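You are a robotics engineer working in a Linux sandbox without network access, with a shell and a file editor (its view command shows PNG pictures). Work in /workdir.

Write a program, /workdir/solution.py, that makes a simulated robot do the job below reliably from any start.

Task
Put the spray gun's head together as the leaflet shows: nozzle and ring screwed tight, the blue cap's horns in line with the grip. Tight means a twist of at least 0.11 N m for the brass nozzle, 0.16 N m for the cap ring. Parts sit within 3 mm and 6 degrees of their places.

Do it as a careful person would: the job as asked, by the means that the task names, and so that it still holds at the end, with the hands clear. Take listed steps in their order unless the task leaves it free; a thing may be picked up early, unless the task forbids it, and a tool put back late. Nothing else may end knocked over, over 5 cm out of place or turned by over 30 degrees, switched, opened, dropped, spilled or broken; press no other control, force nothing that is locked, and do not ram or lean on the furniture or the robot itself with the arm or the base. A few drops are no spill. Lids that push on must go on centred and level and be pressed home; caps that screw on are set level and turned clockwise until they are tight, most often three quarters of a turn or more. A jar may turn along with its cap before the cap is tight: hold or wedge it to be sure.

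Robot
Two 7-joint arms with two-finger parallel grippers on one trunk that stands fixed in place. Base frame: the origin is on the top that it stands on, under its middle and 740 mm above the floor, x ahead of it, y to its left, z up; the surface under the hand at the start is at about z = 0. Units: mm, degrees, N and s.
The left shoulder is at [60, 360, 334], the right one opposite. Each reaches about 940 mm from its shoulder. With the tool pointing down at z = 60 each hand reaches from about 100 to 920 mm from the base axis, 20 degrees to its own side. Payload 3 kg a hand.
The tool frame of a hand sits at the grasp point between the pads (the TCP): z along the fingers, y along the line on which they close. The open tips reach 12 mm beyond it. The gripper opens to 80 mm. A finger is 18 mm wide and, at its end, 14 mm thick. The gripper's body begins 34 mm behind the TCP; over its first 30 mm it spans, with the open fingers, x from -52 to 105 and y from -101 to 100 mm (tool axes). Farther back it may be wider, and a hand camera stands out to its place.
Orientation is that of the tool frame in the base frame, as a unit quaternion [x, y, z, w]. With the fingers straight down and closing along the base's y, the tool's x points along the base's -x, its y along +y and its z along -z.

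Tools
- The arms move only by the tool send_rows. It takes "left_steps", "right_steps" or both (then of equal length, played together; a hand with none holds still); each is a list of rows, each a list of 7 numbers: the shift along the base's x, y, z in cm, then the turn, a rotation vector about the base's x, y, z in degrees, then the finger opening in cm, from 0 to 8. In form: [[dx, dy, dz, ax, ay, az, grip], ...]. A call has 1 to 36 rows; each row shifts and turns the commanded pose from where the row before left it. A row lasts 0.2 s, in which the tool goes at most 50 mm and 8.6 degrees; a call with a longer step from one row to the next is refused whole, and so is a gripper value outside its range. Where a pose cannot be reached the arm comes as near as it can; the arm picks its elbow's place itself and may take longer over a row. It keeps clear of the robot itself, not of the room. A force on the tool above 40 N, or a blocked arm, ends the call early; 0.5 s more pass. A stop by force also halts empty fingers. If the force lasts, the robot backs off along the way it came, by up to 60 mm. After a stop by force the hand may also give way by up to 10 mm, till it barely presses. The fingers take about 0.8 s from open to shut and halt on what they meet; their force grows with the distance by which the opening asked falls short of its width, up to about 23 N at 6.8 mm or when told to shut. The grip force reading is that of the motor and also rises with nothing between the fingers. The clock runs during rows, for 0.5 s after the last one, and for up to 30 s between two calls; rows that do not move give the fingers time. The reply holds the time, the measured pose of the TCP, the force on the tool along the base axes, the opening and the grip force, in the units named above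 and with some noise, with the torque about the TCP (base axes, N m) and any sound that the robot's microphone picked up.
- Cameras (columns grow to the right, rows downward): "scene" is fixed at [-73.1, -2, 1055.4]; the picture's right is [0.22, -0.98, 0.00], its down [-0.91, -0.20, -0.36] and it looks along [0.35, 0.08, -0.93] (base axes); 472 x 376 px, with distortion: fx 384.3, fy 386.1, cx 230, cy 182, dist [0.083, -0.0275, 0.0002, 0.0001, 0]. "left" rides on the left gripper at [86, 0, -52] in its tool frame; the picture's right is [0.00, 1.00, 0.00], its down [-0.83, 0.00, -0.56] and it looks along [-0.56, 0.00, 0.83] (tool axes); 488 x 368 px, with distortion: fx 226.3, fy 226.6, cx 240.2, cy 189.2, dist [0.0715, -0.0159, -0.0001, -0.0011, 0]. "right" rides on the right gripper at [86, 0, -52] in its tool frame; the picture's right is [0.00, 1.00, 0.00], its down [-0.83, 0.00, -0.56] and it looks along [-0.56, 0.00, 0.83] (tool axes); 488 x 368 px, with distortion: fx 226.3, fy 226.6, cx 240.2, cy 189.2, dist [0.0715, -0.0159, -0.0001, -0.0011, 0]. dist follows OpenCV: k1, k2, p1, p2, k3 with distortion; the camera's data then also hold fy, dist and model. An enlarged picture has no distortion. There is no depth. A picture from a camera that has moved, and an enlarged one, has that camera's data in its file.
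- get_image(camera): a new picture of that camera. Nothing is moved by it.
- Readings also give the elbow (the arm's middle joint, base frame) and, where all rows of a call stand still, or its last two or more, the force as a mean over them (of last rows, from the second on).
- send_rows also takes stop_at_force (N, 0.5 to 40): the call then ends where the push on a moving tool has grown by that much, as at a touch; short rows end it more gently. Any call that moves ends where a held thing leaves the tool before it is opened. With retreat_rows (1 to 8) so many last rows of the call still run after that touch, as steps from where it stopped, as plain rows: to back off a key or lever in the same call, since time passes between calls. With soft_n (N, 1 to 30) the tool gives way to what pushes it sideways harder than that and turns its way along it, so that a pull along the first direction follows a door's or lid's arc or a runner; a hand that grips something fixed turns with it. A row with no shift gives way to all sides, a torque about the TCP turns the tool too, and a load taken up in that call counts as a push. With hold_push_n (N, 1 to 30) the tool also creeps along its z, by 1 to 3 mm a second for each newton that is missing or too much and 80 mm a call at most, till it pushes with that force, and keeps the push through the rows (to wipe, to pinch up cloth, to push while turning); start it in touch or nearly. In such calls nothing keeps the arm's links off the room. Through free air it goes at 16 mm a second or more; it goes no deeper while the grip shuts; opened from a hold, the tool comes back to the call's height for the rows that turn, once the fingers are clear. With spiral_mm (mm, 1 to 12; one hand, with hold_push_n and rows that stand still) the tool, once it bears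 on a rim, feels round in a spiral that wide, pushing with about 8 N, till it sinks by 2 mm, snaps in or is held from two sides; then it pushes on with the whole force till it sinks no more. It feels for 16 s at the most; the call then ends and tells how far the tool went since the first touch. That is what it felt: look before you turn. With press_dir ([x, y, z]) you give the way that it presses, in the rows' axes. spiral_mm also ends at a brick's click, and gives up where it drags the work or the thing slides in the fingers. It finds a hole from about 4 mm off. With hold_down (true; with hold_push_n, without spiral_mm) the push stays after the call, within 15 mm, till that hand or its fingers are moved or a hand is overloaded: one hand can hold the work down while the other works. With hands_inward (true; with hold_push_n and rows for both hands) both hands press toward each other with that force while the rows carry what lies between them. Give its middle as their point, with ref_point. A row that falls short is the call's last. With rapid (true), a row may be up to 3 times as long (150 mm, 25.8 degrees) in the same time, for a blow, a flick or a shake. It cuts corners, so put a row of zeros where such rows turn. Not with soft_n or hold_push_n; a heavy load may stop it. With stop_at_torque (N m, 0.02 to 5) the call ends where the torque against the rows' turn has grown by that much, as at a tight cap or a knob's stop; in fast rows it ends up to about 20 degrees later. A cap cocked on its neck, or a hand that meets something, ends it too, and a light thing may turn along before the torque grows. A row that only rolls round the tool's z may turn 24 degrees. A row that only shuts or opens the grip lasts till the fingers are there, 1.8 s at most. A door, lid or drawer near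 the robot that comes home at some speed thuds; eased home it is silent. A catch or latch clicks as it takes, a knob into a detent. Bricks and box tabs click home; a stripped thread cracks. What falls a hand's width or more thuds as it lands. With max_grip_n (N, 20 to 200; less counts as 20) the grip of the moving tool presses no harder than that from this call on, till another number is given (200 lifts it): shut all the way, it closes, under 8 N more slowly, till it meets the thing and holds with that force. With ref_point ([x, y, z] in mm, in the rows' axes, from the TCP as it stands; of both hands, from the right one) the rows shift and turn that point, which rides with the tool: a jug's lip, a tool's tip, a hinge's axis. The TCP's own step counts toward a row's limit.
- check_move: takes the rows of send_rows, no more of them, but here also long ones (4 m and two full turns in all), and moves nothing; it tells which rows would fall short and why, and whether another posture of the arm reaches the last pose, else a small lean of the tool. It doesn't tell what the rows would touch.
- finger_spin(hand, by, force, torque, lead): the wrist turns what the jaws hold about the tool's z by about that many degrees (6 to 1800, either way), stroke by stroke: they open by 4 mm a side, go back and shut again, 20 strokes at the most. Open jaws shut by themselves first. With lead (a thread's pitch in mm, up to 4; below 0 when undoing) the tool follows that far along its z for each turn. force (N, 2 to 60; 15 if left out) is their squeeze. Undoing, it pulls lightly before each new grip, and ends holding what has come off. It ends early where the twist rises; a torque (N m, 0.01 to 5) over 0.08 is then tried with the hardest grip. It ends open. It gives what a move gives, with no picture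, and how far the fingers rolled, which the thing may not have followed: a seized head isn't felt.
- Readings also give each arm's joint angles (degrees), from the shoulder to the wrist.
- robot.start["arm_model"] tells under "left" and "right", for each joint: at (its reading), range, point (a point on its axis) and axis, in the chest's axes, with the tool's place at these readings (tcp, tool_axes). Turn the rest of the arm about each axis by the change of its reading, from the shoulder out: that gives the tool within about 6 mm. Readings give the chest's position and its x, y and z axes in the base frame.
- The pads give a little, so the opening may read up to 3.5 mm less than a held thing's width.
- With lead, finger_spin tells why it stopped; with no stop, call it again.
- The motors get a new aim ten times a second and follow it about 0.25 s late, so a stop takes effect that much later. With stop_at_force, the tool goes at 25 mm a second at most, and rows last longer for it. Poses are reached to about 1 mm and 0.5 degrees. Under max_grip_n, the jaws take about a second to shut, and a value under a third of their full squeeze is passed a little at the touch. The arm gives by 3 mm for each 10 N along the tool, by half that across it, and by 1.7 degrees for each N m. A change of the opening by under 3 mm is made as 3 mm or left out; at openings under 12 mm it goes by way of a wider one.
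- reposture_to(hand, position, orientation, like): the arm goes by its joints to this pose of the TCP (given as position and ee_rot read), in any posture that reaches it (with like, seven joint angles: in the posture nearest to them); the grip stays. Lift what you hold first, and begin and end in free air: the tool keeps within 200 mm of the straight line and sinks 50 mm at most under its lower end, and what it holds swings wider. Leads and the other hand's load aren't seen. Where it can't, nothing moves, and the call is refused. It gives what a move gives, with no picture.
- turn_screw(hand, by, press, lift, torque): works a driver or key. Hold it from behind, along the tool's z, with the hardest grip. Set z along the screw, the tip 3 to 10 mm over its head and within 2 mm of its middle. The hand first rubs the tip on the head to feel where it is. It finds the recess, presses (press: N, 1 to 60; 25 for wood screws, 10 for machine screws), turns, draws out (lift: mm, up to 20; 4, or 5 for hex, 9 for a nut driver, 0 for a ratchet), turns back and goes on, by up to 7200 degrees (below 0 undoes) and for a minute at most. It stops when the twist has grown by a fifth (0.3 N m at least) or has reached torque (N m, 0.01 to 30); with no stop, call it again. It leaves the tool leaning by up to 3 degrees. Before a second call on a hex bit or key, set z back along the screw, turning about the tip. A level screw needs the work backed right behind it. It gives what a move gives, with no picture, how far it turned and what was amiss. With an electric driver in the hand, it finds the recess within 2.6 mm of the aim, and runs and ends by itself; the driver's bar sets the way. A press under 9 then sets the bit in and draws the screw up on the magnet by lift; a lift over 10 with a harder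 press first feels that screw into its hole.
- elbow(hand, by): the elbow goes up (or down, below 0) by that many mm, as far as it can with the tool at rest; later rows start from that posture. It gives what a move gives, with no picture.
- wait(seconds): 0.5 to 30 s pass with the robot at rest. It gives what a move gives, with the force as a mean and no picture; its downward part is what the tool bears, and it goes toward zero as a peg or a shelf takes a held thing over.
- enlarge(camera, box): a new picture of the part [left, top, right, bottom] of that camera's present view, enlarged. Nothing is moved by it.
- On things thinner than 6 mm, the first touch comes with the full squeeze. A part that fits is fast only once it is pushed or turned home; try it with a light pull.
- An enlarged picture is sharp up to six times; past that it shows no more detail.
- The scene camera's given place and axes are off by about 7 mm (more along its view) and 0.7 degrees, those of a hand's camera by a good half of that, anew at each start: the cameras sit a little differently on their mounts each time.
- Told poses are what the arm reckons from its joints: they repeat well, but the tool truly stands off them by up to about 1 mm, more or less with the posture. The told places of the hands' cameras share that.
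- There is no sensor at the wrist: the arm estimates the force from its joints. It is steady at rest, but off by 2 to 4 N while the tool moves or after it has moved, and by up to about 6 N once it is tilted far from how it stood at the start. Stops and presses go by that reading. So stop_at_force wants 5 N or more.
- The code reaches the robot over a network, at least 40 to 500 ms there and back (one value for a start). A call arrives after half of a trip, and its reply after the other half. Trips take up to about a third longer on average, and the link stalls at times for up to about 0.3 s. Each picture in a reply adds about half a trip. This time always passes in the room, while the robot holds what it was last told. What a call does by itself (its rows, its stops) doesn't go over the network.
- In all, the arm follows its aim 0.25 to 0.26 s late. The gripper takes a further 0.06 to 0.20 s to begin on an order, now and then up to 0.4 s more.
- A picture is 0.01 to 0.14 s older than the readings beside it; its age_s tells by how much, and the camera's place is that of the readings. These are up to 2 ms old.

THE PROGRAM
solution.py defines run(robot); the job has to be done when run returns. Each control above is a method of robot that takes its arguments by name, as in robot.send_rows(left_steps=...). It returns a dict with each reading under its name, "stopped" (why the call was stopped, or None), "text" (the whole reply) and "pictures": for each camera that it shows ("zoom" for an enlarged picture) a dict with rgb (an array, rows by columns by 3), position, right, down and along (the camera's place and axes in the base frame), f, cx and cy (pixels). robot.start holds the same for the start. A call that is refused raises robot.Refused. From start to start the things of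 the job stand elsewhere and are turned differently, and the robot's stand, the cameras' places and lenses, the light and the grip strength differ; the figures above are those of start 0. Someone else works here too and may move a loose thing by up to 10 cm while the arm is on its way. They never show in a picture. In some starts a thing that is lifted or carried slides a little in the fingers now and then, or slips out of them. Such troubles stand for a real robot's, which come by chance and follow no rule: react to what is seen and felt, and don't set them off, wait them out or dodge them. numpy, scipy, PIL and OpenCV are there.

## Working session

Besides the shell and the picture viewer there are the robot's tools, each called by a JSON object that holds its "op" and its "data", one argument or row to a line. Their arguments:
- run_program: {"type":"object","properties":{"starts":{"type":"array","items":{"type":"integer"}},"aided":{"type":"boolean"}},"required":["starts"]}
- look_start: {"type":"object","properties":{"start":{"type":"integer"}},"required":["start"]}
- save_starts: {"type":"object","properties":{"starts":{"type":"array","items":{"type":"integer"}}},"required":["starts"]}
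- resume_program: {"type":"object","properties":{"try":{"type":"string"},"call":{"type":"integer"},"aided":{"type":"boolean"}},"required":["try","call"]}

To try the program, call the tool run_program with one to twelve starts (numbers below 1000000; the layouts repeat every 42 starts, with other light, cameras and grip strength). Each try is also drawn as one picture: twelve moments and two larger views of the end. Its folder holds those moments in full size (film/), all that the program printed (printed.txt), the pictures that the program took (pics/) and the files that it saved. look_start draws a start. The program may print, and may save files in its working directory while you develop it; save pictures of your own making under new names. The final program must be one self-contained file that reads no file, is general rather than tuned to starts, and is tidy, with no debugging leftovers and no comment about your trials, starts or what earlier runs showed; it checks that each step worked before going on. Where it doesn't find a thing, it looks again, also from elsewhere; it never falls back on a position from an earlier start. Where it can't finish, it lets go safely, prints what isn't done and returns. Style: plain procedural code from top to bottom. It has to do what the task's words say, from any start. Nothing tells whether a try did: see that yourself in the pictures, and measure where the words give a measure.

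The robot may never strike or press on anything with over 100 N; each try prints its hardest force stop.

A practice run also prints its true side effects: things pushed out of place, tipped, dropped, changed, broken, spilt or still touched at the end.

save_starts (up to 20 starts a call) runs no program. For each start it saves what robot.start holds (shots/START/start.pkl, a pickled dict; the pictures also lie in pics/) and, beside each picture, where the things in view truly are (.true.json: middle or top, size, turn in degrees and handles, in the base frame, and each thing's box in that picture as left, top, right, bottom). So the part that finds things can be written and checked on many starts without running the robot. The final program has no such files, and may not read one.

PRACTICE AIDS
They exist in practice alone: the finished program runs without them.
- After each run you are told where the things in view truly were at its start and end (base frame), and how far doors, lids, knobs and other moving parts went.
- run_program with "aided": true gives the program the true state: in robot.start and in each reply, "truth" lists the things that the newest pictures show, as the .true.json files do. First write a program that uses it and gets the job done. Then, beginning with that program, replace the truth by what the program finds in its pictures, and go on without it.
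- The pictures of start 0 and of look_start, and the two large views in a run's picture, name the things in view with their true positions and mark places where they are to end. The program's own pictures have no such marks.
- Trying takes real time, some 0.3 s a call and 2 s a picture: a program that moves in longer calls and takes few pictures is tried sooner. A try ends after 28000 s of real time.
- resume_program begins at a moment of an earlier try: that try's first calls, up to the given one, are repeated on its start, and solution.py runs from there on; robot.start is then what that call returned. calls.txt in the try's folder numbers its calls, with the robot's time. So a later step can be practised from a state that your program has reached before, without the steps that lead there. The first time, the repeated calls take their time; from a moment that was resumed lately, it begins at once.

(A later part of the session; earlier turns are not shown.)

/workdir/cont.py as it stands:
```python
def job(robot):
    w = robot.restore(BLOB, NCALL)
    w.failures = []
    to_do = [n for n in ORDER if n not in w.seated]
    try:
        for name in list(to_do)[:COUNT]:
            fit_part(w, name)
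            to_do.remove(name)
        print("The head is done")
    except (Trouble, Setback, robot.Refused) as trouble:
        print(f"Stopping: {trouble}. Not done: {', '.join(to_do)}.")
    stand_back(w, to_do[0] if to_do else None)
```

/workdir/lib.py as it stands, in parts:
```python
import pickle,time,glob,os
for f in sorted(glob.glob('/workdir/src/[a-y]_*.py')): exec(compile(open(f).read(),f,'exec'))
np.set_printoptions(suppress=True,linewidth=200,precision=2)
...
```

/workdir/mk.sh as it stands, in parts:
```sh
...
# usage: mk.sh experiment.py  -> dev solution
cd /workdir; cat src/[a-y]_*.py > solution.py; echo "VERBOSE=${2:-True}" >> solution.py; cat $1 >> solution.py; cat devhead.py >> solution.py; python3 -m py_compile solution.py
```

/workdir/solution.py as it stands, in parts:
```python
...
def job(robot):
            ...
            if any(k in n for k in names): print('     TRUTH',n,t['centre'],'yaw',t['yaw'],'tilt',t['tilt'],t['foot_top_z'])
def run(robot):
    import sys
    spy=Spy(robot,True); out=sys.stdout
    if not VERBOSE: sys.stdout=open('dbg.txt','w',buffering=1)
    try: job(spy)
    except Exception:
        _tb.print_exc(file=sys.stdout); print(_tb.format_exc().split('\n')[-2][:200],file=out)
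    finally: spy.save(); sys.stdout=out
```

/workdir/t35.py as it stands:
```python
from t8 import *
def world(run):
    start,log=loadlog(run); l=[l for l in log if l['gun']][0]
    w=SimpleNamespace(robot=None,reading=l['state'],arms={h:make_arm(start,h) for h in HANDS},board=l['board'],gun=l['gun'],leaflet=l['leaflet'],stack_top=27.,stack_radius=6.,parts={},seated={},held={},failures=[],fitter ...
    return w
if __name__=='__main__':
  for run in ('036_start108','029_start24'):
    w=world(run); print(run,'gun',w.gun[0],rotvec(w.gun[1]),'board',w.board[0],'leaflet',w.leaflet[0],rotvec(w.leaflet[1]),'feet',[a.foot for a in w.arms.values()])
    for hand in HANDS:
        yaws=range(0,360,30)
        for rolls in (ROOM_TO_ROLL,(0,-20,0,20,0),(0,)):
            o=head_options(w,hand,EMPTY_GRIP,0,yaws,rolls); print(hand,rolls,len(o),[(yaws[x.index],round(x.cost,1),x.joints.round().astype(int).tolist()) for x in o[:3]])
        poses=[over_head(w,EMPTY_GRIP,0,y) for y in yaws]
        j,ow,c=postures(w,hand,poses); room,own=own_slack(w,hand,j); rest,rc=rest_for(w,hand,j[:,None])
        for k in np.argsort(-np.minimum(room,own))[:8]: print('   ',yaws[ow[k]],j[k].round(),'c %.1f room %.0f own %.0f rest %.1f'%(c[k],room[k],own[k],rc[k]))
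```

```bash
cd /workdir && cat src/f_plan.py
```

```text
# ---------------------------------------------------------------- choosing grips

# Where the fingers may take a part: its radius there, and from which height to which.
GRIP_ZONES = {"seal": (9.3, 0.0, 9.0), "nozzle": (9.6, 0.0, 10.5), "baffle": (16.5, 0.0, 9.0),
              "cap": (13.5, 3.5, 22.0), "ring": (22.2, 7.5, 19.0)}
# From up to this tilt a part drops onto its lower face when it is let go.
RIGHTING_TILT = {"seal": 45.0, "nozzle": 33.0, "baffle": 50.0, "cap": 36.0, "ring": 45.0}
EITHER_HAND = dict.fromkeys(HANDS, 0.0)
STAND_OFF = 50.0
LIFT = 15.0 * EZ
SWEEP = 45.0
TIP = 11.2
PAD_CORNERS = np.array([(x, 0, z) for x in (-9, 9) for z in (-5.5, TIP)], float)


def tilt_of(pose):
    return angle(pose[1][:, 2], EZ)


def middle_of(name, pose):
    return pose[0] + pose[1][:, 2] * SHAPES[name].height / 2


def stand_off(pose):
    return shifted(pose, -pose[1][:, 2] * STAND_OFF)


def parts_gap(w, balls, but):
    solids = [(pose[0], pose[0] + pose[1][:, 2] * SHAPES[name].height, SHAPES[name].radius)
              for name, pose in w.parts.items() if name != but]
    return (solids_distance(balls[..., :3], solids) - balls[..., 3]).min(-1) if solids else np.full(balls.shape[:-2], 99.0)


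def hand_slack(w, name, positions, rotations, widths):
    """By how much the hand clears its surroundings at these poses, with the fingers at each of the widths."""
    body = place_balls(HAND_BALLS, positions, rotations)
    fingers = place_balls(np.vstack([finger_balls(width) for width in widths]), positions, rotations)
    return np.min([ground_gap(w, body) - 2.5, gun_gap(w, body) - 2.5, room_gap(w, body) - 2.5, parts_gap(w, body, name) - 2,
                   gun_gap(w, fingers) - 2, room_gap(w, fingers) - 2, parts_gap(w, fingers, name) - 1.5], 0)


def tip_gap(w, positions, rotations, widths):
    """How far the finger tips stay off the table and, with some margin sideways, off the board."""
    x, y, z = np.meshgrid([-9, -4.5, 0, 4.5, 9], np.arange(min(widths) / 2, max(widths) / 2 + 15.9, 2), [TIP, 5, -2])
    points = np.c_[x.ravel(), np.minimum(y.ravel(), max(widths) / 2 + 14), z.ravel()]
    points = np.vstack([points, points * [1, -1, 1]]) @ np.swapaxes(rotations, -1, -2) + positions[..., None, :]
    return (points[..., 2] - ground_level(w, points, 1.5)).min(-1)


RELEASE_LEANS = np.arange(-48.0, 31, 1.5)
RELEASE_UPS = np.array([leaning(0, lean)[2] for lean in RELEASE_LEANS])
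RELEASE_HEIGHTS = np.maximum(1.0 - (PAD_CORNERS @ RELEASE_UPS.T).min(0),
                             5.0 - (HAND_BALLS[:, :3] @ RELEASE_UPS.T - HAND_BALLS[:, 3:]).min(0))


def release_for(name, origins, rotation, steepest=90):
    """How to lean the tool so that a part held at these origins is set down upright, or else flat on its side.

    Returns for each the lean, the part's tilt, the TCP's height over the surface and a cost.
    """
    tilts = angle(RELEASE_UPS, rotation[:, 2])
    depths = -origins @ RELEASE_UPS.T - (SHAPES[name].hull @ rotation.T @ RELEASE_UPS.T).min(0)
    heights = np.maximum(depths + 0.3, RELEASE_HEIGHTS)
    costs = np.where(tilts < RIGHTING_TILT[name], 5 * (tilts / RIGHTING_TILT[name]) ** 2, 14 + ((tilts - 90) / 12) ** 2) \
        + ((heights - depths) / 3) ** 2 + np.where(np.abs(RELEASE_LEANS) > steepest, np.inf, np.abs(RELEASE_LEANS) / 100)
    best = costs.argmin(-1)
    return RELEASE_LEANS[best], tilts[best], np.take_along_axis(heights, best[..., None], -1)[..., 0], costs.min(-1)


def depth_on_pad(points):
    """How far points in the tool's frame lie inside the outline of a pad."""
    return np.minimum(9 - np.abs(points[..., 0]), np.minimum(points[..., 2] + 5.5, TIP - points[..., 2]))


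def side_grips(name, pitch, seating):
    """Ways to hold the part across its axis, pitched between the pads: poses in the tool and their costs."""
    _, low, high = GRIP_ZONES[name]
    rotation = turn(EY * pitch) @ DOWN
    axis = rotation[:, 2]
    middles = np.array([(x, 0, z) for x in np.arange(-7.5, 8, 1.5) for z in np.arange(0, 14, 0.5)])
    origins = middles - axis * (low + high) / 2
    depth = depth_on_pad(origins[:, None] + axis * np.linspace(low, high, 12)[:, None])
    cover = np.clip(depth / 3, 0, 1).mean(1) * (high - low) / min(high - low, 13)
    keep = cover > 0.3
    if seating or name == "cap":
        keep &= ((PAD_CORNERS - origins[:, None]) @ axis).min(1) > low + (0.9 if seating else 0)
    costs = 6 * (1 - np.minimum(cover, 1)) ** 2 + 0.01 * np.abs(middles[:, 2] - 4) + (0.06 if seating else 0.01) * middles[:, 0] ** 2
    return origins[keep], rotation, costs[keep]


def across_grips(name, pose, pitches, seating):
    """Grips across the part's axis; each is the tool's rotation, origins of the part in it, their costs and the width held."""
    axis, tilt = pose[1][:, 2], tilt_of(pose)
    level = unit(np.cross(EZ, axis)) if tilt > 3 else unit(np.cross(EY, axis))
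    rolls = [r + half for r in (-12, 0, 12) for half in (0, 180)] if 55 < tilt < 125 else range(0, 360, 15)
    for pitch in pitches:
        origins, rotation, costs = side_grips(name, pitch, seating)
        costs = costs + (0.5 * abs(pitch) if seating else release_for(name, origins, rotation)[3])
        for roll in rolls if len(origins) else ():
            closing = turn(axis * roll) @ level
            tool = np.array([np.cross(closing, axis), closing, axis]).T @ rotation.T
            if angle(tool[:, 2], -EZ) < 48:
                yield tool, origins, costs, 2 * GRIP_ZONES[name][0]


def seating_grips(name, pose):
    """Grips with which the part can be put on the gun."""
    return across_grips(name, pose, (0, -6, 6) if tilt_of(pose) < 55 else (), True)


def turning_grips(name, pose):
    """Grips with which the part can be stood up, or at least be laid down better."""
    axis, height = pose[1][:, 2], SHAPES[name].height
    yield from across_grips(name, pose, np.arange(-180, 180, 4.5) if tilt_of(pose) > 55 else range(-90, 91, 9), False)
    for side, lean in itertools.product((1, -1), (0, -15, 15)) if 55 < tilt_of(pose) < 125 and name != "cap" else ():
        ahead = turn(axis * lean) @ unit(axis * axis[2] - EZ)
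        origins = grid(span(4, 2), [-side * height / 2], range(9))
        costs = 2 + 0.1 * np.abs(origins[:, 0]) + 0.02 * origins[:, 2] ** 2 + release_for(name, origins, swing(EZ, side * EY))[3]
        yield np.array([np.cross(side * axis, ahead), side * axis, ahead]).T, origins, costs, height


def carrying_grips(name, pose):
    """Grips at any angle to the part, good only for carrying it out of a tight place."""
    offsets = grid(span(7.5, 2.5), [0], np.arange(0, 11, 1.2))
    for yaw, lean, roll in grid(range(0, 360, 15), span(39, 13), span(26, 13)):
        tool = leaning(yaw, lean) @ turn(EX * roll)
        hull = SHAPES[name].hull @ pose[1].T @ tool
        left, right = (hull[side * hull[:, 1] > (side * hull[:, 1]).max() - 1].mean(0) for side in (1, -1))
        origins = offsets - (left + right) / 2
        depth = np.minimum(depth_on_pad(origins + left), depth_on_pad(origins + right))
        keep = depth > 1
        if keep.any():
            costs = 10 + (angle(left - right, EY) / 15) ** 2 + 6 * np.clip(1 - depth / 6, 0, 1) ** 2
            yield tool, origins[keep], costs[keep], np.ptp(hull[:, 1])


def roomiest(w, name, positions, tool, widths, costs, away):
    """The best of these places for the TCP, by their costs and the room round the hand on its way: place and cost.

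    The hand comes along its z, and shifts by away before it goes back.
    """
    def slack_at(some):
        way = positions[some, None] + grid([0, 1], np.linspace(0, STAND_OFF, 3)) @ [away, -tool[:, 2]]
        return hand_slack(w, name, way, tool, widths).min(1)

    some = np.array([costs.argmin()])
    slack = slack_at(some)
    if -14 < slack[0] < 3.5:
        sideways = tool @ (turn(np.outer(range(0, 360, 45), EY)) @ EX).T
        some = np.unique(np.r_[some, (costs[:, None] - positions @ sideways).argmin(0)])
        slack = slack_at(some)
    costs = np.where(slack > 0, costs[some] + 1.5 * np.maximum(1 - slack / 11, 0) + 6 * np.maximum(1 - slack / 3.5, 0), np.inf)
    return positions[some[costs.argmin()]], costs.min()


def find_grips(w, name, pose, family):
    """Those grips of a family that touch nothing else, cheapest first."""
    if family is sweeping_grips:
        return sweeping_grips(w, name, pose)
    grips = []
    for tool, origins, costs, width in family(name, pose):
        positions = pose[0] - origins @ tool.T
        for play, extra in ((14, 0.0), (8, 0.7)):
            widths = (width - 1, width + play)
            gap = tip_gap(w, positions, tool, widths)
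            keep, costs_here = (gap > 1.0) & (costs < 25), costs + 0.5 * np.clip(2 - gap, 0, 1)
            if keep.any():
                position, cost = roomiest(w, name, positions[keep], tool, widths, costs_here[keep], LIFT)
                if np.isfinite(cost):
                    grips.append(SimpleNamespace(pose=(position, tool), away=LIFT, width=width, opening=width + play, family=family,
                                                 cost=cost + extra + (angle(tool[:, 2], -EZ) / 45) ** 2))
                    break
    return sorted(grips, key=lambda grip: grip.cost)


def room_at(w, name, spots):
    """How much room there is to spare for a hand round the part at these spots."""
    balls = np.c_[spots + 20 * EZ, np.zeros(len(spots))][:, None]
    tall = np.concatenate([balls, balls + [0, 0, 60, 0]], 1)
    return np.min([gun_gap(w, tall) - 35, room_gap(w, tall) - 35, parts_gap(w, balls, name) - 25]
                  + [np.linalg.norm(spots - arm.foot, axis=1) - 200 for arm in w.arms.values()], 0)


def sweeping_grips(w, name, pose):
    """Ways for one finger of the wide open hand to draw the part toward more room, cheapest first."""
    offsets = grid(span(8, 2), [0], np.arange(0.2, 11, 1.2))
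    costs = 6 * np.clip(1 - depth_on_pad(offsets) / 6, 0, 1) ** 2
    hull, spot = pose[0] + SHAPES[name].hull @ pose[1].T, middle_of(name, pose) * [1, 1, 0] + EZ * BOARD_SIZE[2]
    grips = []
    for yaw, lean, side in grid(range(0, 360, 10), (-58, -53, -48, -42, -25, 0), (1, -1)):
        tool = leaning(yaw, lean)
        toward_finger, away = side * tool[:, 1], -side * SWEEP * tool[:, 1]
        before, after = room_at(w, name, np.array([spot, spot + away]))
        nearest = hull[hull @ toward_finger > (hull @ toward_finger).max() - 1].mean(0)
        positions = nearest - 36 * toward_finger - offsets @ tool.T
        keep = np.minimum(tip_gap(w, positions, tool, (80,)), tip_gap(w, positions + away, tool, (80,))) > 1
        if after > before + 3 and keep.any():
            position, cost = roomiest(w, name, positions[keep], tool, (80,), costs[keep], away)
            if np.isfinite(cost):
                grips.append(SimpleNamespace(pose=(position, tool), away=away, width=80, opening=80, family=sweeping_grips,
                                             cost=cost + (SWEEP + before - after) / 5))
    return sorted(grips, key=lambda grip: grip.cost)


def grip_options(w, grips, hands, most=40):
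    """Arm options for the grips, cheapest first; each carries its grip. hands holds a cost for each hand."""
    options = []
    for first in range(0, len(grips), most):
        batch = grips[first:first + most]
        paths = [[stand_off(g.pose), shifted(stand_off(g.pose), g.away), g.pose] for g in batch]
        for hand, cost in hands.items():
            for option in reach_options(w, hand, paths, cost + np.array([g.cost for g in batch])):
                option.grip = batch[option.index]
                options.append(option)
        if options and min(option.cost for option in options) < batch[-1].cost + 7:
            break
    return sorted(options, key=lambda option: option.cost)


def plan_pick(w, name, pose):
    """Options for taking the part straight to the gun or, where those are poor, for laying it down better."""
    options = []
    for family, hands, extra, enough in ((seating_grips, w.fitters, 0, 14), (turning_grips, EITHER_HAND, 8, 33),
                                         (carrying_grips, EITHER_HAND, 16, 60), (sweeping_grips, EITHER_HAND, 40, 0)):
        options += grip_options(w, find_grips(w, name, pose, family), {hand: cost + extra for hand, cost in hands.items()})
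        if any(option.cost < enough for option in options):
            break
    return sorted(options, key=lambda option: option.cost)


def free_spots(w, name):
    """Level places on the board and the table round it, with a cost for what stands near."""
    spots = (w.board[0] + grid(span(200, 25), span(360, 30), [0]) @ w.board[1].T) * [1, 1, 0]
    spots[:, 2], beside = ground_level(w, spots, 0), beside_board(w, spots)
    near = np.minimum(room_at(w, name, spots), 1.5 * np.abs(beside) - 25) - SHAPES[name].radius / 2
    keep = (near > 10) & (spots[:, 0] > 120) & (ground_level(w, spots, 40) <= BOARD_SIZE[2])
    return spots[keep], 4 * np.clip(1 - near[keep] / 60, 0, 1) + (beside[keep] > 0)


def release_poses(w, hand, name, lean, height):
    """Tool poses that put the held part on the handiest spots and leave the hand room, and their costs."""
    spots, costs = free_spots(w, name)
    reach = {h: np.linalg.norm(spots - w.arms[h].foot, axis=1) for h in HANDS}
    awkward = {h: np.clip((np.abs(reach[h] - 520) - 130) / 50, 0, 9) ** 2 for h in HANDS}
    costs = costs + awkward[hand] + np.min([awkward[h] for h in w.fitters], 0) \
        + np.linalg.norm(spots - tool_pose(w, hand)[0], axis=1) / 65
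    rotations = np.array([leaning(yaw, lean) for yaw in range(0, 360, 30)])
    offsets = EZ * height - rotations @ middle_of(name, w.held[hand]) * [1, 1, 0]
    widths = width_of(w, hand) + np.array([0, 16])
    chosen, poses, pose_costs = [], [], []
    for k in np.argsort(costs):
        if len(poses) < 70 and all(np.linalg.norm(spots[k] - spots[j]) > 50 for j in chosen):
            way = spots[k] + offsets + np.outer([0, 25, 50], EZ)[:, None]
            free = hand_slack(w, name, way, rotations, widths).min(0) > 3
            chosen += [k] * bool(free.any())
            poses += zip(way[0, free], rotations[free])
            pose_costs += [costs[k]] * free.sum()
    return poses, np.array(pose_costs)


def plan_set_down(w, hand, name, steepest):
    """Options for setting the held part down where it is easy to take up again, with the tool no steeper than this."""
    lean, tilt, height, _ = release_for(name, *w.held[hand], steepest)
    upright = tilt < RIGHTING_TILT[name]
    poses, costs = release_poses(w, hand, name, lean, height)
    verdicts, good = {}, []
    for option in reach_options(w, hand, [[shifted(p, EZ * STAND_OFF), p] for p in poses], costs) if poses else ():
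        if option.index not in verdicts and len(verdicts) < 14:
            position, rotation = compose(option.pose, w.held[hand])
            axis = EZ if upright else unit(rotation[:, 2] * [1, 1, 0])
            level = option.pose[0][2] - height
            lying = (position * [1, 1, 0] + EZ * (level + (0 if upright else SHAPES[name].radius)), swing(EZ, axis))
            grips = find_grips(w, name, lying, seating_grips if upright else turning_grips)
            later = grip_options(w, grips, w.fitters if upright else EITHER_HAND)
            verdicts[option.index] = later[0].cost - (0 if upright else 6) if later else np.inf
        option.cost += verdicts.get(option.index, np.inf)
        if np.isfinite(option.cost):
            good.append(option)
            if verdicts[option.index] < 7 and len(good) >= 4:
                break
    good.sort(key=lambda option: option.cost)
    best = np.inf
    for option in good:
        route = option.cost < min(best, good[0].cost + 8) and joint_route(w, hand, option.joints, riding_balls(w, hand), 0)
        option.cost += 1.5 * drop_risk(w, hand, np.array(route)).max() if route else 8
        best = min(best, option.cost)
    return good
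```

```bash
cd /workdir && cat src/g_job.py
```

```text
# ---------------------------------------------------------------- taking a part up and putting it down

def approach(w, name):
    """Bring an open hand near the part and look at it from there; returns the hand and its grip."""
    for _ in range(4):
        option = take_option(w, plan_pick(w, name, w.parts[name]))
        if not option:
            raise Setback("no hand gets at it")
        if not look_closely(w, option.hand, name):
            w.failures.append((option.hand, option.pose))
            raise Setback("it is not where it was seen")
        position, rotation = tool_pose(w, option.hand)
        grips = [(grip.cost + 0.15 * swung, k, grip) for k, grip in enumerate(find_grips(w, name, w.parts[name], option.grip.family))
                 for swung in [np.linalg.norm(rotvec(grip.pose[1] @ rotation.T))]
                 if swung < 14 and np.linalg.norm(stand_off(grip.pose)[0] - position) < 22 and grip.cost < option.grip.cost + 3]
        for _, _, grip in sorted(grips)[:5]:
            if within_reach(w, option.hand, [stand_off(grip.pose), grip.pose]):
                return option.hand, grip
        if grips:
            w.failures.append((option.hand, option.pose))
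    w.failures.append((option.hand, option.pose))
    raise Setback("it looks different from each side")


def look_at_held(w, hand, name, also=()):
    """Check that the hand still has the part; returns its pose in the tool (None if unclear) and the view."""
    if not holding(w, hand):
        raise Setback("it has left the fingers")
    view = close_view(w, hand, [middle_of(name, compose(tool_pose(w, hand), w.held[hand])), *also], SHAPES[name].radius + 12)
    held, shifted_in_grip = find_held(view, name, w.held[hand])
    if held and shifted_in_grip:
        w.held[hand] = held
    return held, view


def close_on(w, hand, name, pose, least, most):
    """Shut the fingers on the part at this pose, and tell by their opening whether they have it; note how."""
    if not least < set_grip(w, hand, 0) < most:
        set_grip(w, hand, most + 10)
        return False
    held = compose(inverse(tool_pose(w, hand)), pose)
    axis = held[1][:, 2]
    square = EY * np.sign(axis[1]) if abs(axis[1]) > 0.7 else axis * [1, 0, 1]
    rotation = swing(axis, square) @ held[1] if angle(axis, square) < 14 else held[1]
    origin = middle_of(name, held) - rotation[:, 2] * SHAPES[name].height / 2
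    across = (origin + SHAPES[name].hull @ rotation.T)[:, 1]
    w.held[hand] = origin - EY * (across.min() + across.max()) / 2, rotation
    return True


def sweep(w, hand, name, grip):
    """Draw the part along with the finger that stands beside it, and see where it has got to."""
    w.failures.append((hand, grip.pose))
    slide(w, hand, grip.away, step=8, stop_at_force=12)
    w.parts[name] = shifted(w.parts[name], tool_pose(w, hand)[0] - grip.pose[0])
    slide(w, hand, -STAND_OFF * grip.pose[1][:, 2], rest=1, stop_at_force=20)
    if not look_closely(w, hand, name):
        forget(w, name)


def take_up(w, name):
    """Pick the loose part up, or else draw it out of a tight place; returns the hand, and whether it holds the part ready to go on."""
    hand, grip = approach(w, name)
    print('GRIP', name, hand, grip.family is seating_grips, grip.family.__name__, grip.pose[0], grip.pose[1][:, 2], grip.pose[1][:, 1], compose(inverse(grip.pose), w.parts[name])[0], round(grip.cost, 1))  #DBG
    if abs(w.grip[hand] - grip.opening) > 3:
        set_grip(w, hand, grip.opening)
    if slide_to(w, hand, stand_off(grip.pose)):
        slide_to(w, hand, grip.pose, step=8, stop_at_force=12)
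    arrived = np.linalg.norm(tool_pose(w, hand)[0] - grip.pose[0]) < 1.9
    if arrived and grip.family is sweeping_grips:
        sweep(w, hand, name, grip)
        return hand, False
    widths = (4, grip.width + 4) if grip.family is carrying_grips else (grip.width - 4, grip.width + 2)
    if not (arrived and close_on(w, hand, name, w.parts[name], *widths)):
        w.failures.append((hand, grip.pose))
        slide_to(w, hand, stand_off(grip.pose), stop_at_force=20)
        raise Setback("the fingers did not get round it")
    forget(w, name)
    send(w, hand, [(grip.away, STILL[1])] + [(-grip.pose[1][:, 2] * STAND_OFF / 3, STILL[1])] * 3 + [STILL])
    held, _ = look_at_held(w, hand, name)
    return hand, bool(held) and angle(held[1][:, 2], -EZ) < 14 and grip.family is seating_grips


def set_down(w, hand, name):
    """Put the held part down where it is easy to take, upright if the grip allows it."""
    width = width_of(w, hand)
    for steepest in (48, 39, 24):
        option = take_option(w, plan_set_down(w, hand, name, steepest))
        if option:
            break
    else:
        raise Setback("there is no place to set it down")
    position, rotation = option.pose
    held = look_at_held(w, hand, name)[0] or w.held[hand]
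    lowest = min(((held[0] + SHAPES[name].hull @ held[1].T) @ rotation[2]).min() - 0.3,
                 -RELEASE_HEIGHTS[angle(RELEASE_UPS, rotation[2]).argmin()])
    slide_to(w, hand, (np.r_[position[:2], ground_level(w, position, 0) - lowest], rotation), step=8, stop_at_force=7)
    w.parts[name] = compose(tool_pose(w, hand), held)
    print('DOWN', name, w.parts[name][0], tilt_of(w.parts[name]))  #DBG
    set_grip(w, hand, width + 15)
    act(w, "wait", seconds=0.5)
    slide(w, hand, EZ * STAND_OFF, rest=1)
    if not look_closely(w, hand, name):
        forget(w, name)


# ---------------------------------------------------------------- working at the head

# How far over a part's lower face the TCP stands to turn it on the head.
TURNING_HEIGHT = {"seal": 12.5, "nozzle": 14.5, "baffle": 12.5, "cap": 24.0, "ring": 21.0}
# The threads: their pitch, and in N m the twist that ends the running down and that of the last pull.
THREADS = {"nozzle": SimpleNamespace(pitch=1.0, snug=0.13, tight=0.18), "ring": SimpleNamespace(pitch=1.5, snug=0.19, tight=0.27)}
ROOM_TO_ROLL = (0, -40, 0, 40, 0)
EMPTY_GRIP = 12 * EZ, DOWN


def over_head(w, held, level, yaw):
    """The tool pose that has the held part on the head's axis, at this level and turned by yaw."""
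    return compose(compose(w.gun, (EZ * level, turn(EZ * yaw))), inverse(held))


def head_options(w, hand, held, level, yaws, rolls=ROOM_TO_ROLL, costs=0.0):
    """Arm options for bringing a held part down the head's axis, with room to roll the hand there."""
    return reach_options(w, hand, [[over_head(w, held, w.stack_top + 40, yaw)]
                                   + [over_head(w, held, level, yaw + roll) for roll in rolls] for yaw in yaws], costs)


def choose_fitters(w):
    """Note which hands can work at the head, each with what it costs over the better one."""
    costs = {hand: option.cost for hand in HANDS for option in head_options(w, hand, EMPTY_GRIP, 0, range(0, 360, 30))[:1]}
    if not costs:
        raise Trouble("no hand gets to the gun's head")
    w.fitters = {hand: (cost - min(costs.values())) / 2 for hand, cost in costs.items()}


def near_head(w, hand):
    offset = tool_pose(w, hand)[0] - w.gun[0]
    return np.hypot(*offset[:2]) < 30 and offset[2] < 130


def hand_over_head(w, name, anew=False):
    """Have an open hand stand straight over the head; returns it."""
    hand = next((hand for hand in HANDS if near_head(w, hand)), None)
    if anew or not hand:
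        options = [option for hand in w.fitters for option in head_options(w, hand, EMPTY_GRIP, 0, range(0, 360, 30))]
        option = take_option(w, options)
        if not option:
            raise Setback("no hand gets to the head")
        hand = option.hand
    if abs(w.grip[hand] - 2 * GRIP_ZONES[name][0] - 11) > 3:
        set_grip(w, hand, 2 * GRIP_ZONES[name][0] + 11)
    position, rotation = tool_pose(w, hand)
    height = w.gun[0][2] + w.stack_top + 22
    if position[2] < height - 8:
        slide(w, hand, EZ * (height - position[2]), rest=1)
    pose = np.r_[w.gun[0][:2], height], swing(rotation[:, 2], -EZ) @ rotation
    if np.linalg.norm(pose[0] - tool_pose(w, hand)[0]) > 8 or angle(rotation[:, 2], -EZ) > 1.5:
        slide_to(w, hand, pose, rest=1)
    return hand


def level_of(w, name):
    return w.seated[name][0][2]


def sits_well(w, name):
    pose = w.seated[name]
    return HOME[name] - 2.2 < pose[0][2] < SET_ON[name] + 2.2 and np.hypot(*pose[0][:2]) < 2.2 and tilt_of(pose) < 5


def note_seated(w, name, pose):
    """Note the part's pose on the head, or with no pose that it is off."""
    w.seated.pop(name, None)
    if pose:
        w.seated[name] = pose
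    w.stack_top = max([27.0] + [level_of(w, part) + SHAPES[part].height for part in w.seated])
    w.stack_radius = max([6.0] + [SHAPES[part].radius for part in w.seated])


def look_at_head(w, name):
    """See with an open hand whether and how the part sits on the head, from another side too if need be."""
    for anew in (False, True):
        hand = hand_over_head(w, name, anew)
        view = close_view(w, hand, [w.gun[0] - 10 * EZ, w.gun[0] + EZ * (w.stack_top + 5)], 26)
        pose = find_head(w, view, but=name) and find_on_gun(w, view, name)
        if pose:
            break
        w.failures.append((hand, (w.gun[0] + EMPTY_GRIP[0], tool_pose(w, hand)[1])))
    note_seated(w, name, pose)
    if pose and sits_well(w, name):
        straight = swing(pose[1][:, 2], EZ) @ pose[1]
        note_seated(w, name, (EZ * (pose[0][2] if name in THREADS else HOME[name]), straight))
    return bool(pose)


def line_up(w, hand, name, yaw):
    """Bring the held part just over the head by sight; returns its pose in the tool, or None if that fails at this yaw."""
    for _ in range(4):
        held, view = look_at_held(w, hand, name, [w.gun[0]])
        if not held or angle(held[1][:, 2], -EZ) > 16:
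            raise Setback("it sits askew in the fingers")
        if not find_head(w, view, (SHAPES[name], compose(view.tool, held))):
            break
        aim = over_head(w, held, w.stack_top + 4, yaw)
        near = np.linalg.norm(aim[0] - tool_pose(w, hand)[0]) < 3
        if not slide_to(w, hand, aim, step=12, rest=1):
            break
        if near:
            return held
    return None


def lower_on(w, hand, name, held, yaw, search_width):
    """Lower the lined-up part onto the head, feeling round for its way if it bears on a rim; tells whether it went on."""
    def level():
        print('LEVEL', name, local(compose(tool_pose(w, hand), held)[0], w.gun))  #DBG
        return local(compose(tool_pose(w, hand), held)[0], w.gun)[2]

    entered = max(SET_ON[name] + 1.2, ENTRY[name] - 6)
    slide_to(w, hand, over_head(w, held, SET_ON[name] - 1.5, yaw), step=4, stop_at_force=6)
    if level() > entered:
        send(w, hand, [STILL] * 4, hold_push_n=5, spiral_mm=search_width)
    if level() > entered:
        slide(w, hand, EZ * (w.stack_top + 8 - level()), step=12, rest=1)
        return False
    return True


def set_on(w, hand, name):
    """Take the held part to the gun, lower it onto the head and let go."""
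    yaws, yaw = np.arange(0, 360, 20), None
    rolls, costs = ((0,), 10.0 * (yaws % 180 > 0)) if name == "cap" else (ROOM_TO_ROLL, 0.0)
    for search_width in (2, 3, 3, 4):
        if yaw is None:
            option = take_option(w, head_options(w, hand, w.held[hand], SET_ON[name], yaws, rolls, costs))
            if not option:
                raise Setback("the hand does not get it to the gun")
            yaw = yaws[option.index]
        held = line_up(w, hand, name, yaw)
        if not held:
            w.failures.append((hand, option.pose))
            yaw = None
        elif lower_on(w, hand, name, held, yaw, search_width):
            set_grip(w, hand, width_of(w, hand) + 11)
            note_seated(w, name, (EZ * SET_ON[name], np.eye(3)))
            return
    raise Setback("it does not go on")


def reach_round(w, name):
    """Lower an open hand round the part on the head; returns the hand."""
    hand = hand_over_head(w, name)
    middle = middle_of(name, compose(w.gun, w.seated[name]))
    goal = middle + EZ * (TURNING_HEIGHT[name] - SHAPES[name].height / 2), tool_pose(w, hand)[1]
    slide_to(w, hand, (np.r_[goal[0][:2], tool_pose(w, hand)[0][2]], goal[1]))
    slide_to(w, hand, goal, step=8, stop_at_force=10)
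    if tool_pose(w, hand)[0][2] > goal[0][2] + 2.5:
        raise Setback("the fingers do not get round it on the head")
    return hand


def take_off(w, name):
    """Lift a part that sits badly off the head again; returns the hand."""
    hand = reach_round(w, name)
    width = 2 * GRIP_ZONES[name][0]
    if not close_on(w, hand, name, compose(w.gun, w.seated[name]), width - 4, width + 2):
        rise(w, hand, 70)
        park(w, hand)
        note_seated(w, name, None)
        raise Setback("the fingers do not get hold of it on the head")
    level = level_of(w, name)
    note_seated(w, name, None)
    slide(w, hand, EZ * (w.stack_top + 25 - level), step=8, rest=1, stop_at_force=20)
    return hand


def spin(w, name, by, torque):
    """Turn a threaded part and look at it afterwards; tells whether the twist rose to the torque."""
    hand = reach_round(w, name)
    act(w, "finger_spin", hand=hand, by=by, force=15, torque=torque, lead=float(np.sign(by)) * THREADS[name].pitch)
    twisted = "twist" in (w.reading["stopped"] or "")
    w.aim[hand] = tool_pose(w, hand)[0]
    set_grip(w, hand, 2 * GRIP_ZONES[name][0] + 11)
    if not look_at_head(w, name):
        raise Setback("it is no longer on the head")
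    w.robot.tr(name)  #DBG
    return twisted


def screw_tight(w, name):
    """Run the part down its thread till it is home and the twist rises, and pull it tight; tells whether that worked."""
    idle = 0
    while idle < 3:
        before = level_of(w, name)
        twisted = spin(w, name, 1800, THREADS[name].snug)
        if twisted and level_of(w, name) < HOME[name] + 1.2:
            w.robot.snap(w)  #DBG
            for _ in range(3):
                if spin(w, name, 90, THREADS[name].tight):
                    break
            return True
        idle += level_of(w, name) > before - 0.4
    return False


def unscrew(w, name):
    """Turn a threaded part back till it rises no more."""
    for _ in range(4):
        before = level_of(w, name)
        spin(w, name, -540, 2 * THREADS[name].tight)
        if not before + 0.5 < level_of(w, name) < SET_ON[name] - 0.4:
            return


def horn_error(w):
    """By how much the cap's horns are turned out of line with the gun's grip."""
    rotation = w.seated["cap"][1]
    return (np.degrees(np.arctan2(rotation[1, 0], rotation[0, 0])) + 90) % 180 - 90


def align_horns(w):
    """Turn the cap on the head till its horns are in line with the grip; tells whether they are."""
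    for _ in range(8):
        error = horn_error(w)
        print('HORN', error)  #DBG
        if abs(error) < 1.8:
            break
        hand = reach_round(w, "cap")
        set_grip(w, hand, 0)
        turned = slide_to(w, hand, (w.aim[hand], turn(-EZ * np.clip(error, -35, 35)) @ tool_pose(w, hand)[1]), rest=2)
        set_grip(w, hand, 2 * GRIP_ZONES["cap"][0] + 11)
        if not turned:
            hand_over_head(w, "cap")
            hand_over_head(w, "cap", anew=True)
        if not look_at_head(w, "cap"):
            raise Setback("the cap is no longer on the head")
    return abs(horn_error(w)) < 3.5


def tighten_ring(w):
    """Screw the ring tight with the horns in line, slackening it again if it has dragged the cap round."""
    for _ in range(3):
        if not screw_tight(w, "ring"):
            return False
        if not look_at_head(w, "cap"):
            raise Trouble("the cap does not show under the ring")
        print('HORN', horn_error(w))  #DBG
        if abs(horn_error(w)) < 3.2:
            return True
        spin(w, "ring", -120, 2 * THREADS["ring"].tight)
        align_horns(w)
    screw_tight(w, "ring")
    raise Trouble("the horns do not stay in line with the grip")


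def make_fast(w, name):
    """Do what a part needs once it is on the head; tells whether that worked."""
    if name == "nozzle":
        return screw_tight(w, name)
    if name == "cap":
        return align_horns(w)
    return name != "ring" or tighten_ring(w)


# ---------------------------------------------------------------- the job

def get_clear(w, name):
    """After a setback: lift the hands off the work and give up what is no longer known."""
    for hand in HANDS:
        if hand in w.held and not holding(w, hand):
            w.last_seen[name] = tool_pose(w, hand)[0]
            set_grip(w, hand, 2 * SHAPES[name].radius + 14)
        if near_head(w, hand):
            slide(w, hand, EZ * max(w.gun[0][2] + w.stack_top + 45 - tool_pose(w, hand)[0][2], 0), step=12, stop_at_force=20)
    forget(w, name)


def locate(w, name):
    """Find a part whose place is not known, on the head or about the board."""
    at_head = name in w.seated or any(near_head(w, hand) for hand in HANDS)
    if not (at_head and look_at_head(w, name) or search(w, name) or look_at_head(w, name)):
        raise Trouble(f"the {name} is not to be seen")


def fit_part(w, name):
    """Get the part onto the head and make it fast, by as many changes of grip and new beginnings as that takes."""
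    setbacks = []
    for _ in range(32):
        w.robot.snap(w)  #DBG
        try:
            for hand in list(w.held):
                set_down(w, hand, name)
            if name not in w.parts:
                locate(w, name)
            if name in w.seated and sits_well(w, name) and make_fast(w, name):
                return
            if name in w.seated and name in THREADS and level_of(w, name) < SET_ON[name] + 2.2:
                unscrew(w, name)
            hand, ready = (take_off(w, name), True) if name in w.seated else take_up(w, name)
            if ready:
                set_on(w, hand, name)
        except Setback as setback:
            print(f"The {name}: {setback}. Beginning again.")
            get_clear(w, name)
            setbacks.append(str(setback))
            if setbacks.count(str(setback)) > 8:
                break
    raise Trouble(f"the {name} could not be put on")


def stand_back(w, name):
    """Put down what is still held, and take the hands away from the work."""
    for hand in HANDS:
        try:
            if holding(w, hand):
                set_down(w, hand, name)
        except Setback:
            if holding(w, hand):
                slide(w, hand, -EZ * tool_pose(w, hand)[0][2], stop_at_force=6)
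        if hand in w.held or w.grip[hand] == 0:
            set_grip(w, hand, width_of(w, hand) + 12)
        if tool_pose(w, hand)[0][2] < 300:
            rise(w, hand, 60)
            park(w, hand)


def job(robot):
    w = make_world(robot)
    robot.w = w  #DBG
    to_do = list(ORDER)
    try:
        for hand in HANDS:
            calibrate_camera(w, hand)
        survey(w)
        choose_fitters(w)
        for name in ORDER:
            fit_part(w, name)
            to_do.remove(name)
        print("The head is together: nozzle and ring are tight, and the horns are in line with the grip.")
    except (Trouble, Setback, robot.Refused) as trouble:
        print(f"Stopping: {trouble}. Not done: {', '.join(to_do)}.")
    stand_back(w, to_do[0] if to_do else None)
```

```bash
cd /workdir && cat > fin.py <<'E'
import glob,re
text=''.join(open(f).read().rstrip('\n')+'\n\n\n' for f in sorted(glob.glob('src/[a-y]_*.py')))
text='\n'.join(l for l in text.split('\n') if not l.rstrip().endswith('#DBG'))
text=text.replace('def job(robot)','def run(robot)')
text=re.sub(r'\n{4,}','\n\n\n',text).rstrip('\n')+'\n'
open('solution.py','w').write(text)
for i,l in enumerate(text.split('\n'),1):
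    if len(l)>130: print(i,len(l),l[:60])
print(len(text.split('\n')),'lines')
E
python3 fin.py; python3 -m py_compile solution.py; python3 -m pyflakes solution.py 2>&1 | head; cat sm.py; cat t43.py; cat lib.py; cat rs.sh; ls runs | tail -20
```

```text
742 137     return {hand + "_steps": [[*map(float, np.divide(shift, 
1068 138     numbers, shares = fit_edges(lambda x: [(view, view.pose,
1091 133         within, beyond = (project(view, (trials * [1, 1, 0])
1151 134     covered = np.any([silhouette(view, pose[0] + solid_corne
1243 135         return best_shift(view, shape, settled(w, name, (mid
1347 133         numbers, shares = fit_edges(lambda x: [(view, view.p
1509 133     costs = 6 * (1 - np.minimum(cover, 1)) ** 2 + 0.01 * np.
1592 132                     grips.append(SimpleNamespace(pose=(posit
1724 133         grips = [(grip.cost + 0.15 * swung, k, grip) for k, 
1773 135     """Pick the loose part up, or else draw it out of a tigh
2145 lines
python3.13: No module named pyflakes
import sys,glob,re
for d in sorted(glob.glob(f'/workdir/runs/{sys.argv[1]}_*'),key=lambda s:int(s.split('start')[-1])):
    try: L=open(d+'/dbg.txt').read().split('\n')
    except FileNotFoundError: L=open(d+'/printed.txt').read().split('\n')
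    out=[];n=''
    for l in L:
        m=re.match(r'\s+\[(\d+)\]',l)
        if m: n=m.group(1)
        if l.startswith('GRIP'): p=l.split(); out.append(p[1][:3]+p[2][0].upper()+{'sea':'','tur':'*','car':'^','swe':'~'}[p[4][:3]])
        elif 'Beginning' in l or l.startswith('Stopping'): out.append(f'<{n} '+l.replace('. Beginning again.','')+'>')
        elif l.startswith('   refused'): out.append(f'({n} '+re.sub(r'\s+',' ',l.strip()).replace('.','')+')')
        elif l.startswith('NO ROUTE'): out.append(f'({n} NOROUTE)')
        elif l.startswith('HORN'): out.append('h%.1f'%float(l.split()[1]))
        elif 'leant' in l or 'blocked' in l or 'passed its limit' in l: out.append(f'!!{n}')
        elif m and re.search(r'sound|heard|thud|crack|click|slid|left the',l): out.append(f'[{n} '+('slip' if 'left the tool' in l else l[l.index(' q[')+30:][:110])+']')
        elif 'finger ' in l and 'rolled' in l: out.append('s'+re.search(r"rolled: ([-\d]+)",l).group(1)+('t' if 'twist at' in l else ''))
        elif 'spiral' in l: out.append('@')
        elif l.startswith('The head is'): out.append('OK')
        elif 'Error' in l: out.append(l)
    print(d.split('_start')[-1]+':',' '.join(out))
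from t8 import *
for run,name in (('038_start128','nozzle'),('036_start104','nozzle'),('035_start58','nozzle'),('034_start25','ring'),('034_start21','seal')):
    d=pickle.load(open(f'runs/{run}/log.pkl','rb'))
    L=open(f'runs/{run}/dbg.txt').read().split('\n'); i=next(k for k,l in enumerate(L) if 'no hand gets at it' in l)
    n=int(next(l for l in L[i:] if l.startswith('SNAP')).split()[1]); w=loadw(run,n); w.failures=[]
    w.parts[name]=[l for l in d['log'] if l['parts'] and name in l['parts']][-1]['parts'][name] if False else None
    cand=[l['parts'][name] for l in d['log'] if l['parts'] and name in l['parts'] and l['n']>n]
    if not cand: print(run,'no pose'); continue
    w.parts[name]=cand[0]; t=time.time(); o=plan_pick(w,name,cand[0]); print(run,n,local(middle_of(name,cand[0]),w.gun),len(o),'%.0fs'%(time.time()-t))
    for x in o[:3]: print('   ',x.hand,x.grip.family.__name__,round(x.cost,1),round(x.grip.cost,1),x.pose[0],x.pose[1][:,2],x.grip.away)
import pickle,time,glob,os
for f in sorted(glob.glob('/workdir/src/[a-y]_*.py')): exec(compile(open(f).read(),f,'exec'))
np.set_printoptions(suppress=True,linewidth=200,precision=2)
from dv import sheet
def told_pose(pic): return np.array(pic['position'],float),Rotation.from_matrix(np.array([pic['right'],pic['down'],pic['along']]).T).as_matrix()
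def draw(view,items,s=1,camera=None):
    im=cv2.resize(view.rgb,None,fx=s,fy=s,interpolation=cv2.INTER_CUBIC)
    v=SimpleNamespace(**{**vars(view),'pose':camera or view.pose})
    for shape,pose in items:
        _,px,n=visible_edges(v,shape,pose,0.8)
        for p in (px+.5)*s-.5: cv2.circle(im,tuple(np.int32(p*16)),int(14),(0,255,0),-1,cv2.LINE_AA,4)
    return im
def loadlog(run):
    d=pickle.load(open(sorted(glob.glob(f'/workdir/runs/{run}*'),key=len)[0]+'/log.pkl','rb')); return d['start'],d['log']
def logview(l,mount=None):
    told=told_pose(l['pic']); h=l['camera']
    if h not in HANDS or l['told_mount'] is None: return make_view(l['pic'],told)
    tool=compose(told,inverse(l['told_mount'][h]))
    return make_view(l['pic'],compose(tool,mount or l['mount'][h]),tool,l['state'][h+'_width'])
def resid(items,reach=0.7):
    """per rim: LSQ (dr,dz); per wall: dr"""
    rows={}
    for view,cam,shape,pose in items:
        slopes(view); v=SimpleNamespace(**{**vars(view),'pose':cam})
        P,px,n=visible_edges(v,shape,pose,0.5); sc=v.focal/np.linalg.norm(pose[0]-cam[0])
        off,q=match_edges(v,px,n,reach*sc)
        r=np.hypot(P[:,0],P[:,1]); er=P*[1,1,0]/r[:,None]
        J=lambda d:np.sum((project(v,pose[0]+(P+0.01*d)@pose[1].T)-px)*n,1)/0.01
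        Jr,Jz=J(er),J(EZ)
        for i in range(len(P)):
            k=[j for j,(a,b) in enumerate(shape.rims) if abs(a-r[i])<1e-3 and abs(b-P[i,2])<1e-3]
            if k: key=('rim',*shape.rims[k[0]].round(2).tolist())
            else:
                key=('other',)
                for (r0,z0),(r1,z1) in zip(shape.outline,shape.outline[1:]):
                    if z0<P[i,2]<z1 and abs(r0+(r1-r0)*(P[i,2]-z0)/(z1-z0)-r[i])<1e-2: key=('wall',float(r0),float(z0),float(z1),'lo' if P[i,2]<(z0+z1)/2 else 'hi')
            rows.setdefault(key,[]).append((Jr[i]/sc,Jz[i]/sc,off[i]/sc,q[i]))
    for k,a in sorted(rows.items(),key=str):
        a=np.array(a); A=a[:,:2]*([1,1] if k[0]=='rim' else [1,0]); wq=a[:,3].copy()
        for _ in range(8):
            x=np.linalg.solve((A.T*wq)@A+0.3*np.eye(2),(A.T*wq)@a[:,2]); wq=a[:,3]/(1+((a[:,2]-A@x)/.12)**2)
        print('  ',k,'dr,dz',x,'n',len(a),'q %.2f'%a[:,3].mean(),'inl %.2f'%wq.mean())
def loadw(run,n):
    d=pickle.load(open(sorted(glob.glob(f'/workdir/runs/{run}*'),key=len)[0]+'/log.pkl','rb'))
    w=SimpleNamespace(robot=None,**pickle.loads(d['snaps'][n]))
    for p in w.lens.values(): p['rgb']=np.zeros(p['size'],np.uint8)
    if not hasattr(w,'reading'): w.reading=[l for l in d['log'] if l['n']<=n][-1]['state']
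    return w
#!/bin/bash
# usage: rs.sh run n count -> solution that continues from snapshot n
cd /workdir; python3 snap.py $1 $2; (cat blob.py; echo "COUNT=${3:-1}"; cat cont.py) > e15.py; ./mk.sh e15.py False
t=$(grep "^SNAP $2 " runs/$1/dbg.txt | head -1 | cut -d' ' -f3); grep " $t s" runs/$1/calls.txt
041_start136
041_start137
041_start138
041_start139
041_start140
041_start141
041_start142
041_start143
042_start144
042_start145
042_start147
042_start149
042_start151
042_start152
042_start153
042_start154
042_start155
042_start156
042_start157
042_start158
```

```bash
cd /workdir && cat t8.py | head -30; cat t40.py; grep -n "SNAP\|no hand" runs/042_start155/dbg.txt | head -20; ls runs/042_start155 runs/042_start155/film; cat runs/042_start155/printed.txt | tail -20
```

```text
from lib import *
import lib,sys
def firstsnap(run,n):
    d=pickle.load(open(f'/workdir/runs/{run}/log.pkl','rb')); k=max(k for k in d['snaps'] if k<=n); return loadw(run,k)
if __name__=='__main__':
  for run,n,name in (('028_start18',49,'nozzle'),('028_start24',65,'nozzle'),('028_start41',57,'nozzle'),('028_start21',10,'seal')):
    w=firstsnap(run,n-1)
    if name not in w.parts: w=firstsnap(run,n-25)
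    pose=w.parts[name]; print('==',run,middle_of(name,pose),'axis',pose[1][:,2],'rel gun',local(middle_of(name,pose),w.gun),'beside',beside_board(w,middle_of(name,pose)).round(1))
    for seating in (True,False):
        st=[]
        for tool,origins,rotation,costs,width in grip_families(name,pose,seating):
            positions=pose[0]-origins@tool.T; widths=(width-1,width+8)
            gap=tip_gap(w,positions,tool,widths); cost=np.where(gap>1,costs,np.inf); k=cost.argmin()
            if not np.isfinite(cost[k]): st.append((99,gap.max(),0,0,0,0,0,0,0,width)); continue
            way = positions[k] + np.array([0 * EZ, -tool[:, 2] * STAND_OFF / 2, -tool[:, 2] * STAND_OFF, EZ * 25, EZ * STAND_OFF]); R=np.tile(tool,(5,1,1))
            body=place_balls(HAND_BALLS,way,R); f=place_balls(np.vstack([finger_balls(x) for x in widths]),way,R)
            st.append((cost[k],gap[k],ground_gap(w,body).min()-4,gun_gap(w,body).min()-6,room_gap(w,body).min()-6,parts_gap(w,body,name).min()-3,gun_gap(w,f).min()-3,room_gap(w,f).min()-4,parts_gap(w,f,name).min()-2,width))
        st=np.array(st); ok=st[st[:,0]<99] if len(st) else st
        print(seating,len(st),len(ok),'maxgap',st[:,1].max() if len(st) else None,'grips',len(find_grips(w,name,pose,seating)))
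        if len(ok): print(ok[np.argsort(-ok[:,2:9].min(1))][:3].round(1))
from t35 import *
import sys
w=world('038_start128'); choose_fitters(w); print(w.gun[0],w.fitters)
def lying(name,x,y,heading):
    p=w.gun[0]*[1,1,0]+[x,y,0]; lv=float(ground_level(w,p,0))
    if name=='nozzle': R=turn(EZ*heading)@turn(EY*90); return p+EZ*(lv+9.6)-R[:,2]*12,R
    return p+EZ*lv,turn(EZ*heading)
def themap(name,fams,xs=range(-60,61,10),ys=range(-50,-161,-10),arm=False):
    rng=np.random.default_rng(0)
    print(name,'   '+' '.join('%3d'%x for x in xs))
    for y in ys:
        row=[]
        for x in xs:
            pose=lying(name,x,y,rng.uniform(0,360)); w.parts={name:pose}; c='  .'
            if abs(x)<58 and y>-69: c='  p'
            else:
              for k,f in enumerate(fams):
                g=find_grips(w,name,pose,f)
                if g and (not arm or grip_options(w,g,EITHER_HAND)): c='  '+f.__name__[0]; break
            row.append(c)
        print('%6d   '%y+' '.join(row),flush=True)
if __name__=='__main__':
    themap(sys.argv[1],[turning_grips,carrying_grips],ys=range(-70,-161,-15))
9:SNAP 17 11.3
17:SNAP 23 34.3
26:The seal: no hand gets at it. Beginning again.
27:SNAP 32 40.1
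50:The seal: no hand gets at it. Beginning again.
51:SNAP 56 94.3
81:The seal: no hand gets at it. Beginning again.
82:SNAP 88 157.7
103:The seal: no hand gets at it. Beginning again.
104:SNAP 110 211.2
125:The seal: no hand gets at it. Beginning again.
126:SNAP 132 258.6
145:The seal: no hand gets at it. Beginning again.
146:SNAP 152 307.7
166:The seal: no hand gets at it. Beginning again.
167:SNAP 173 351.3
187:The seal: no hand gets at it. Beginning again.
188:SNAP 194 397.5
208:The seal: no hand gets at it. Beginning again.
runs/042_start155:
calls.txt
dbg.txt
film
film.png
log.pkl
pics
printed.txt
solution.py

runs/042_start155/film:
00_0s.png
01_17s.png
02_38s.png
03_75s.png
04_94s.png
05_132s.png
06_158s.png
07_204s.png
08_252s.png
09_333s.png
10_400s.png
11_454s.png
```

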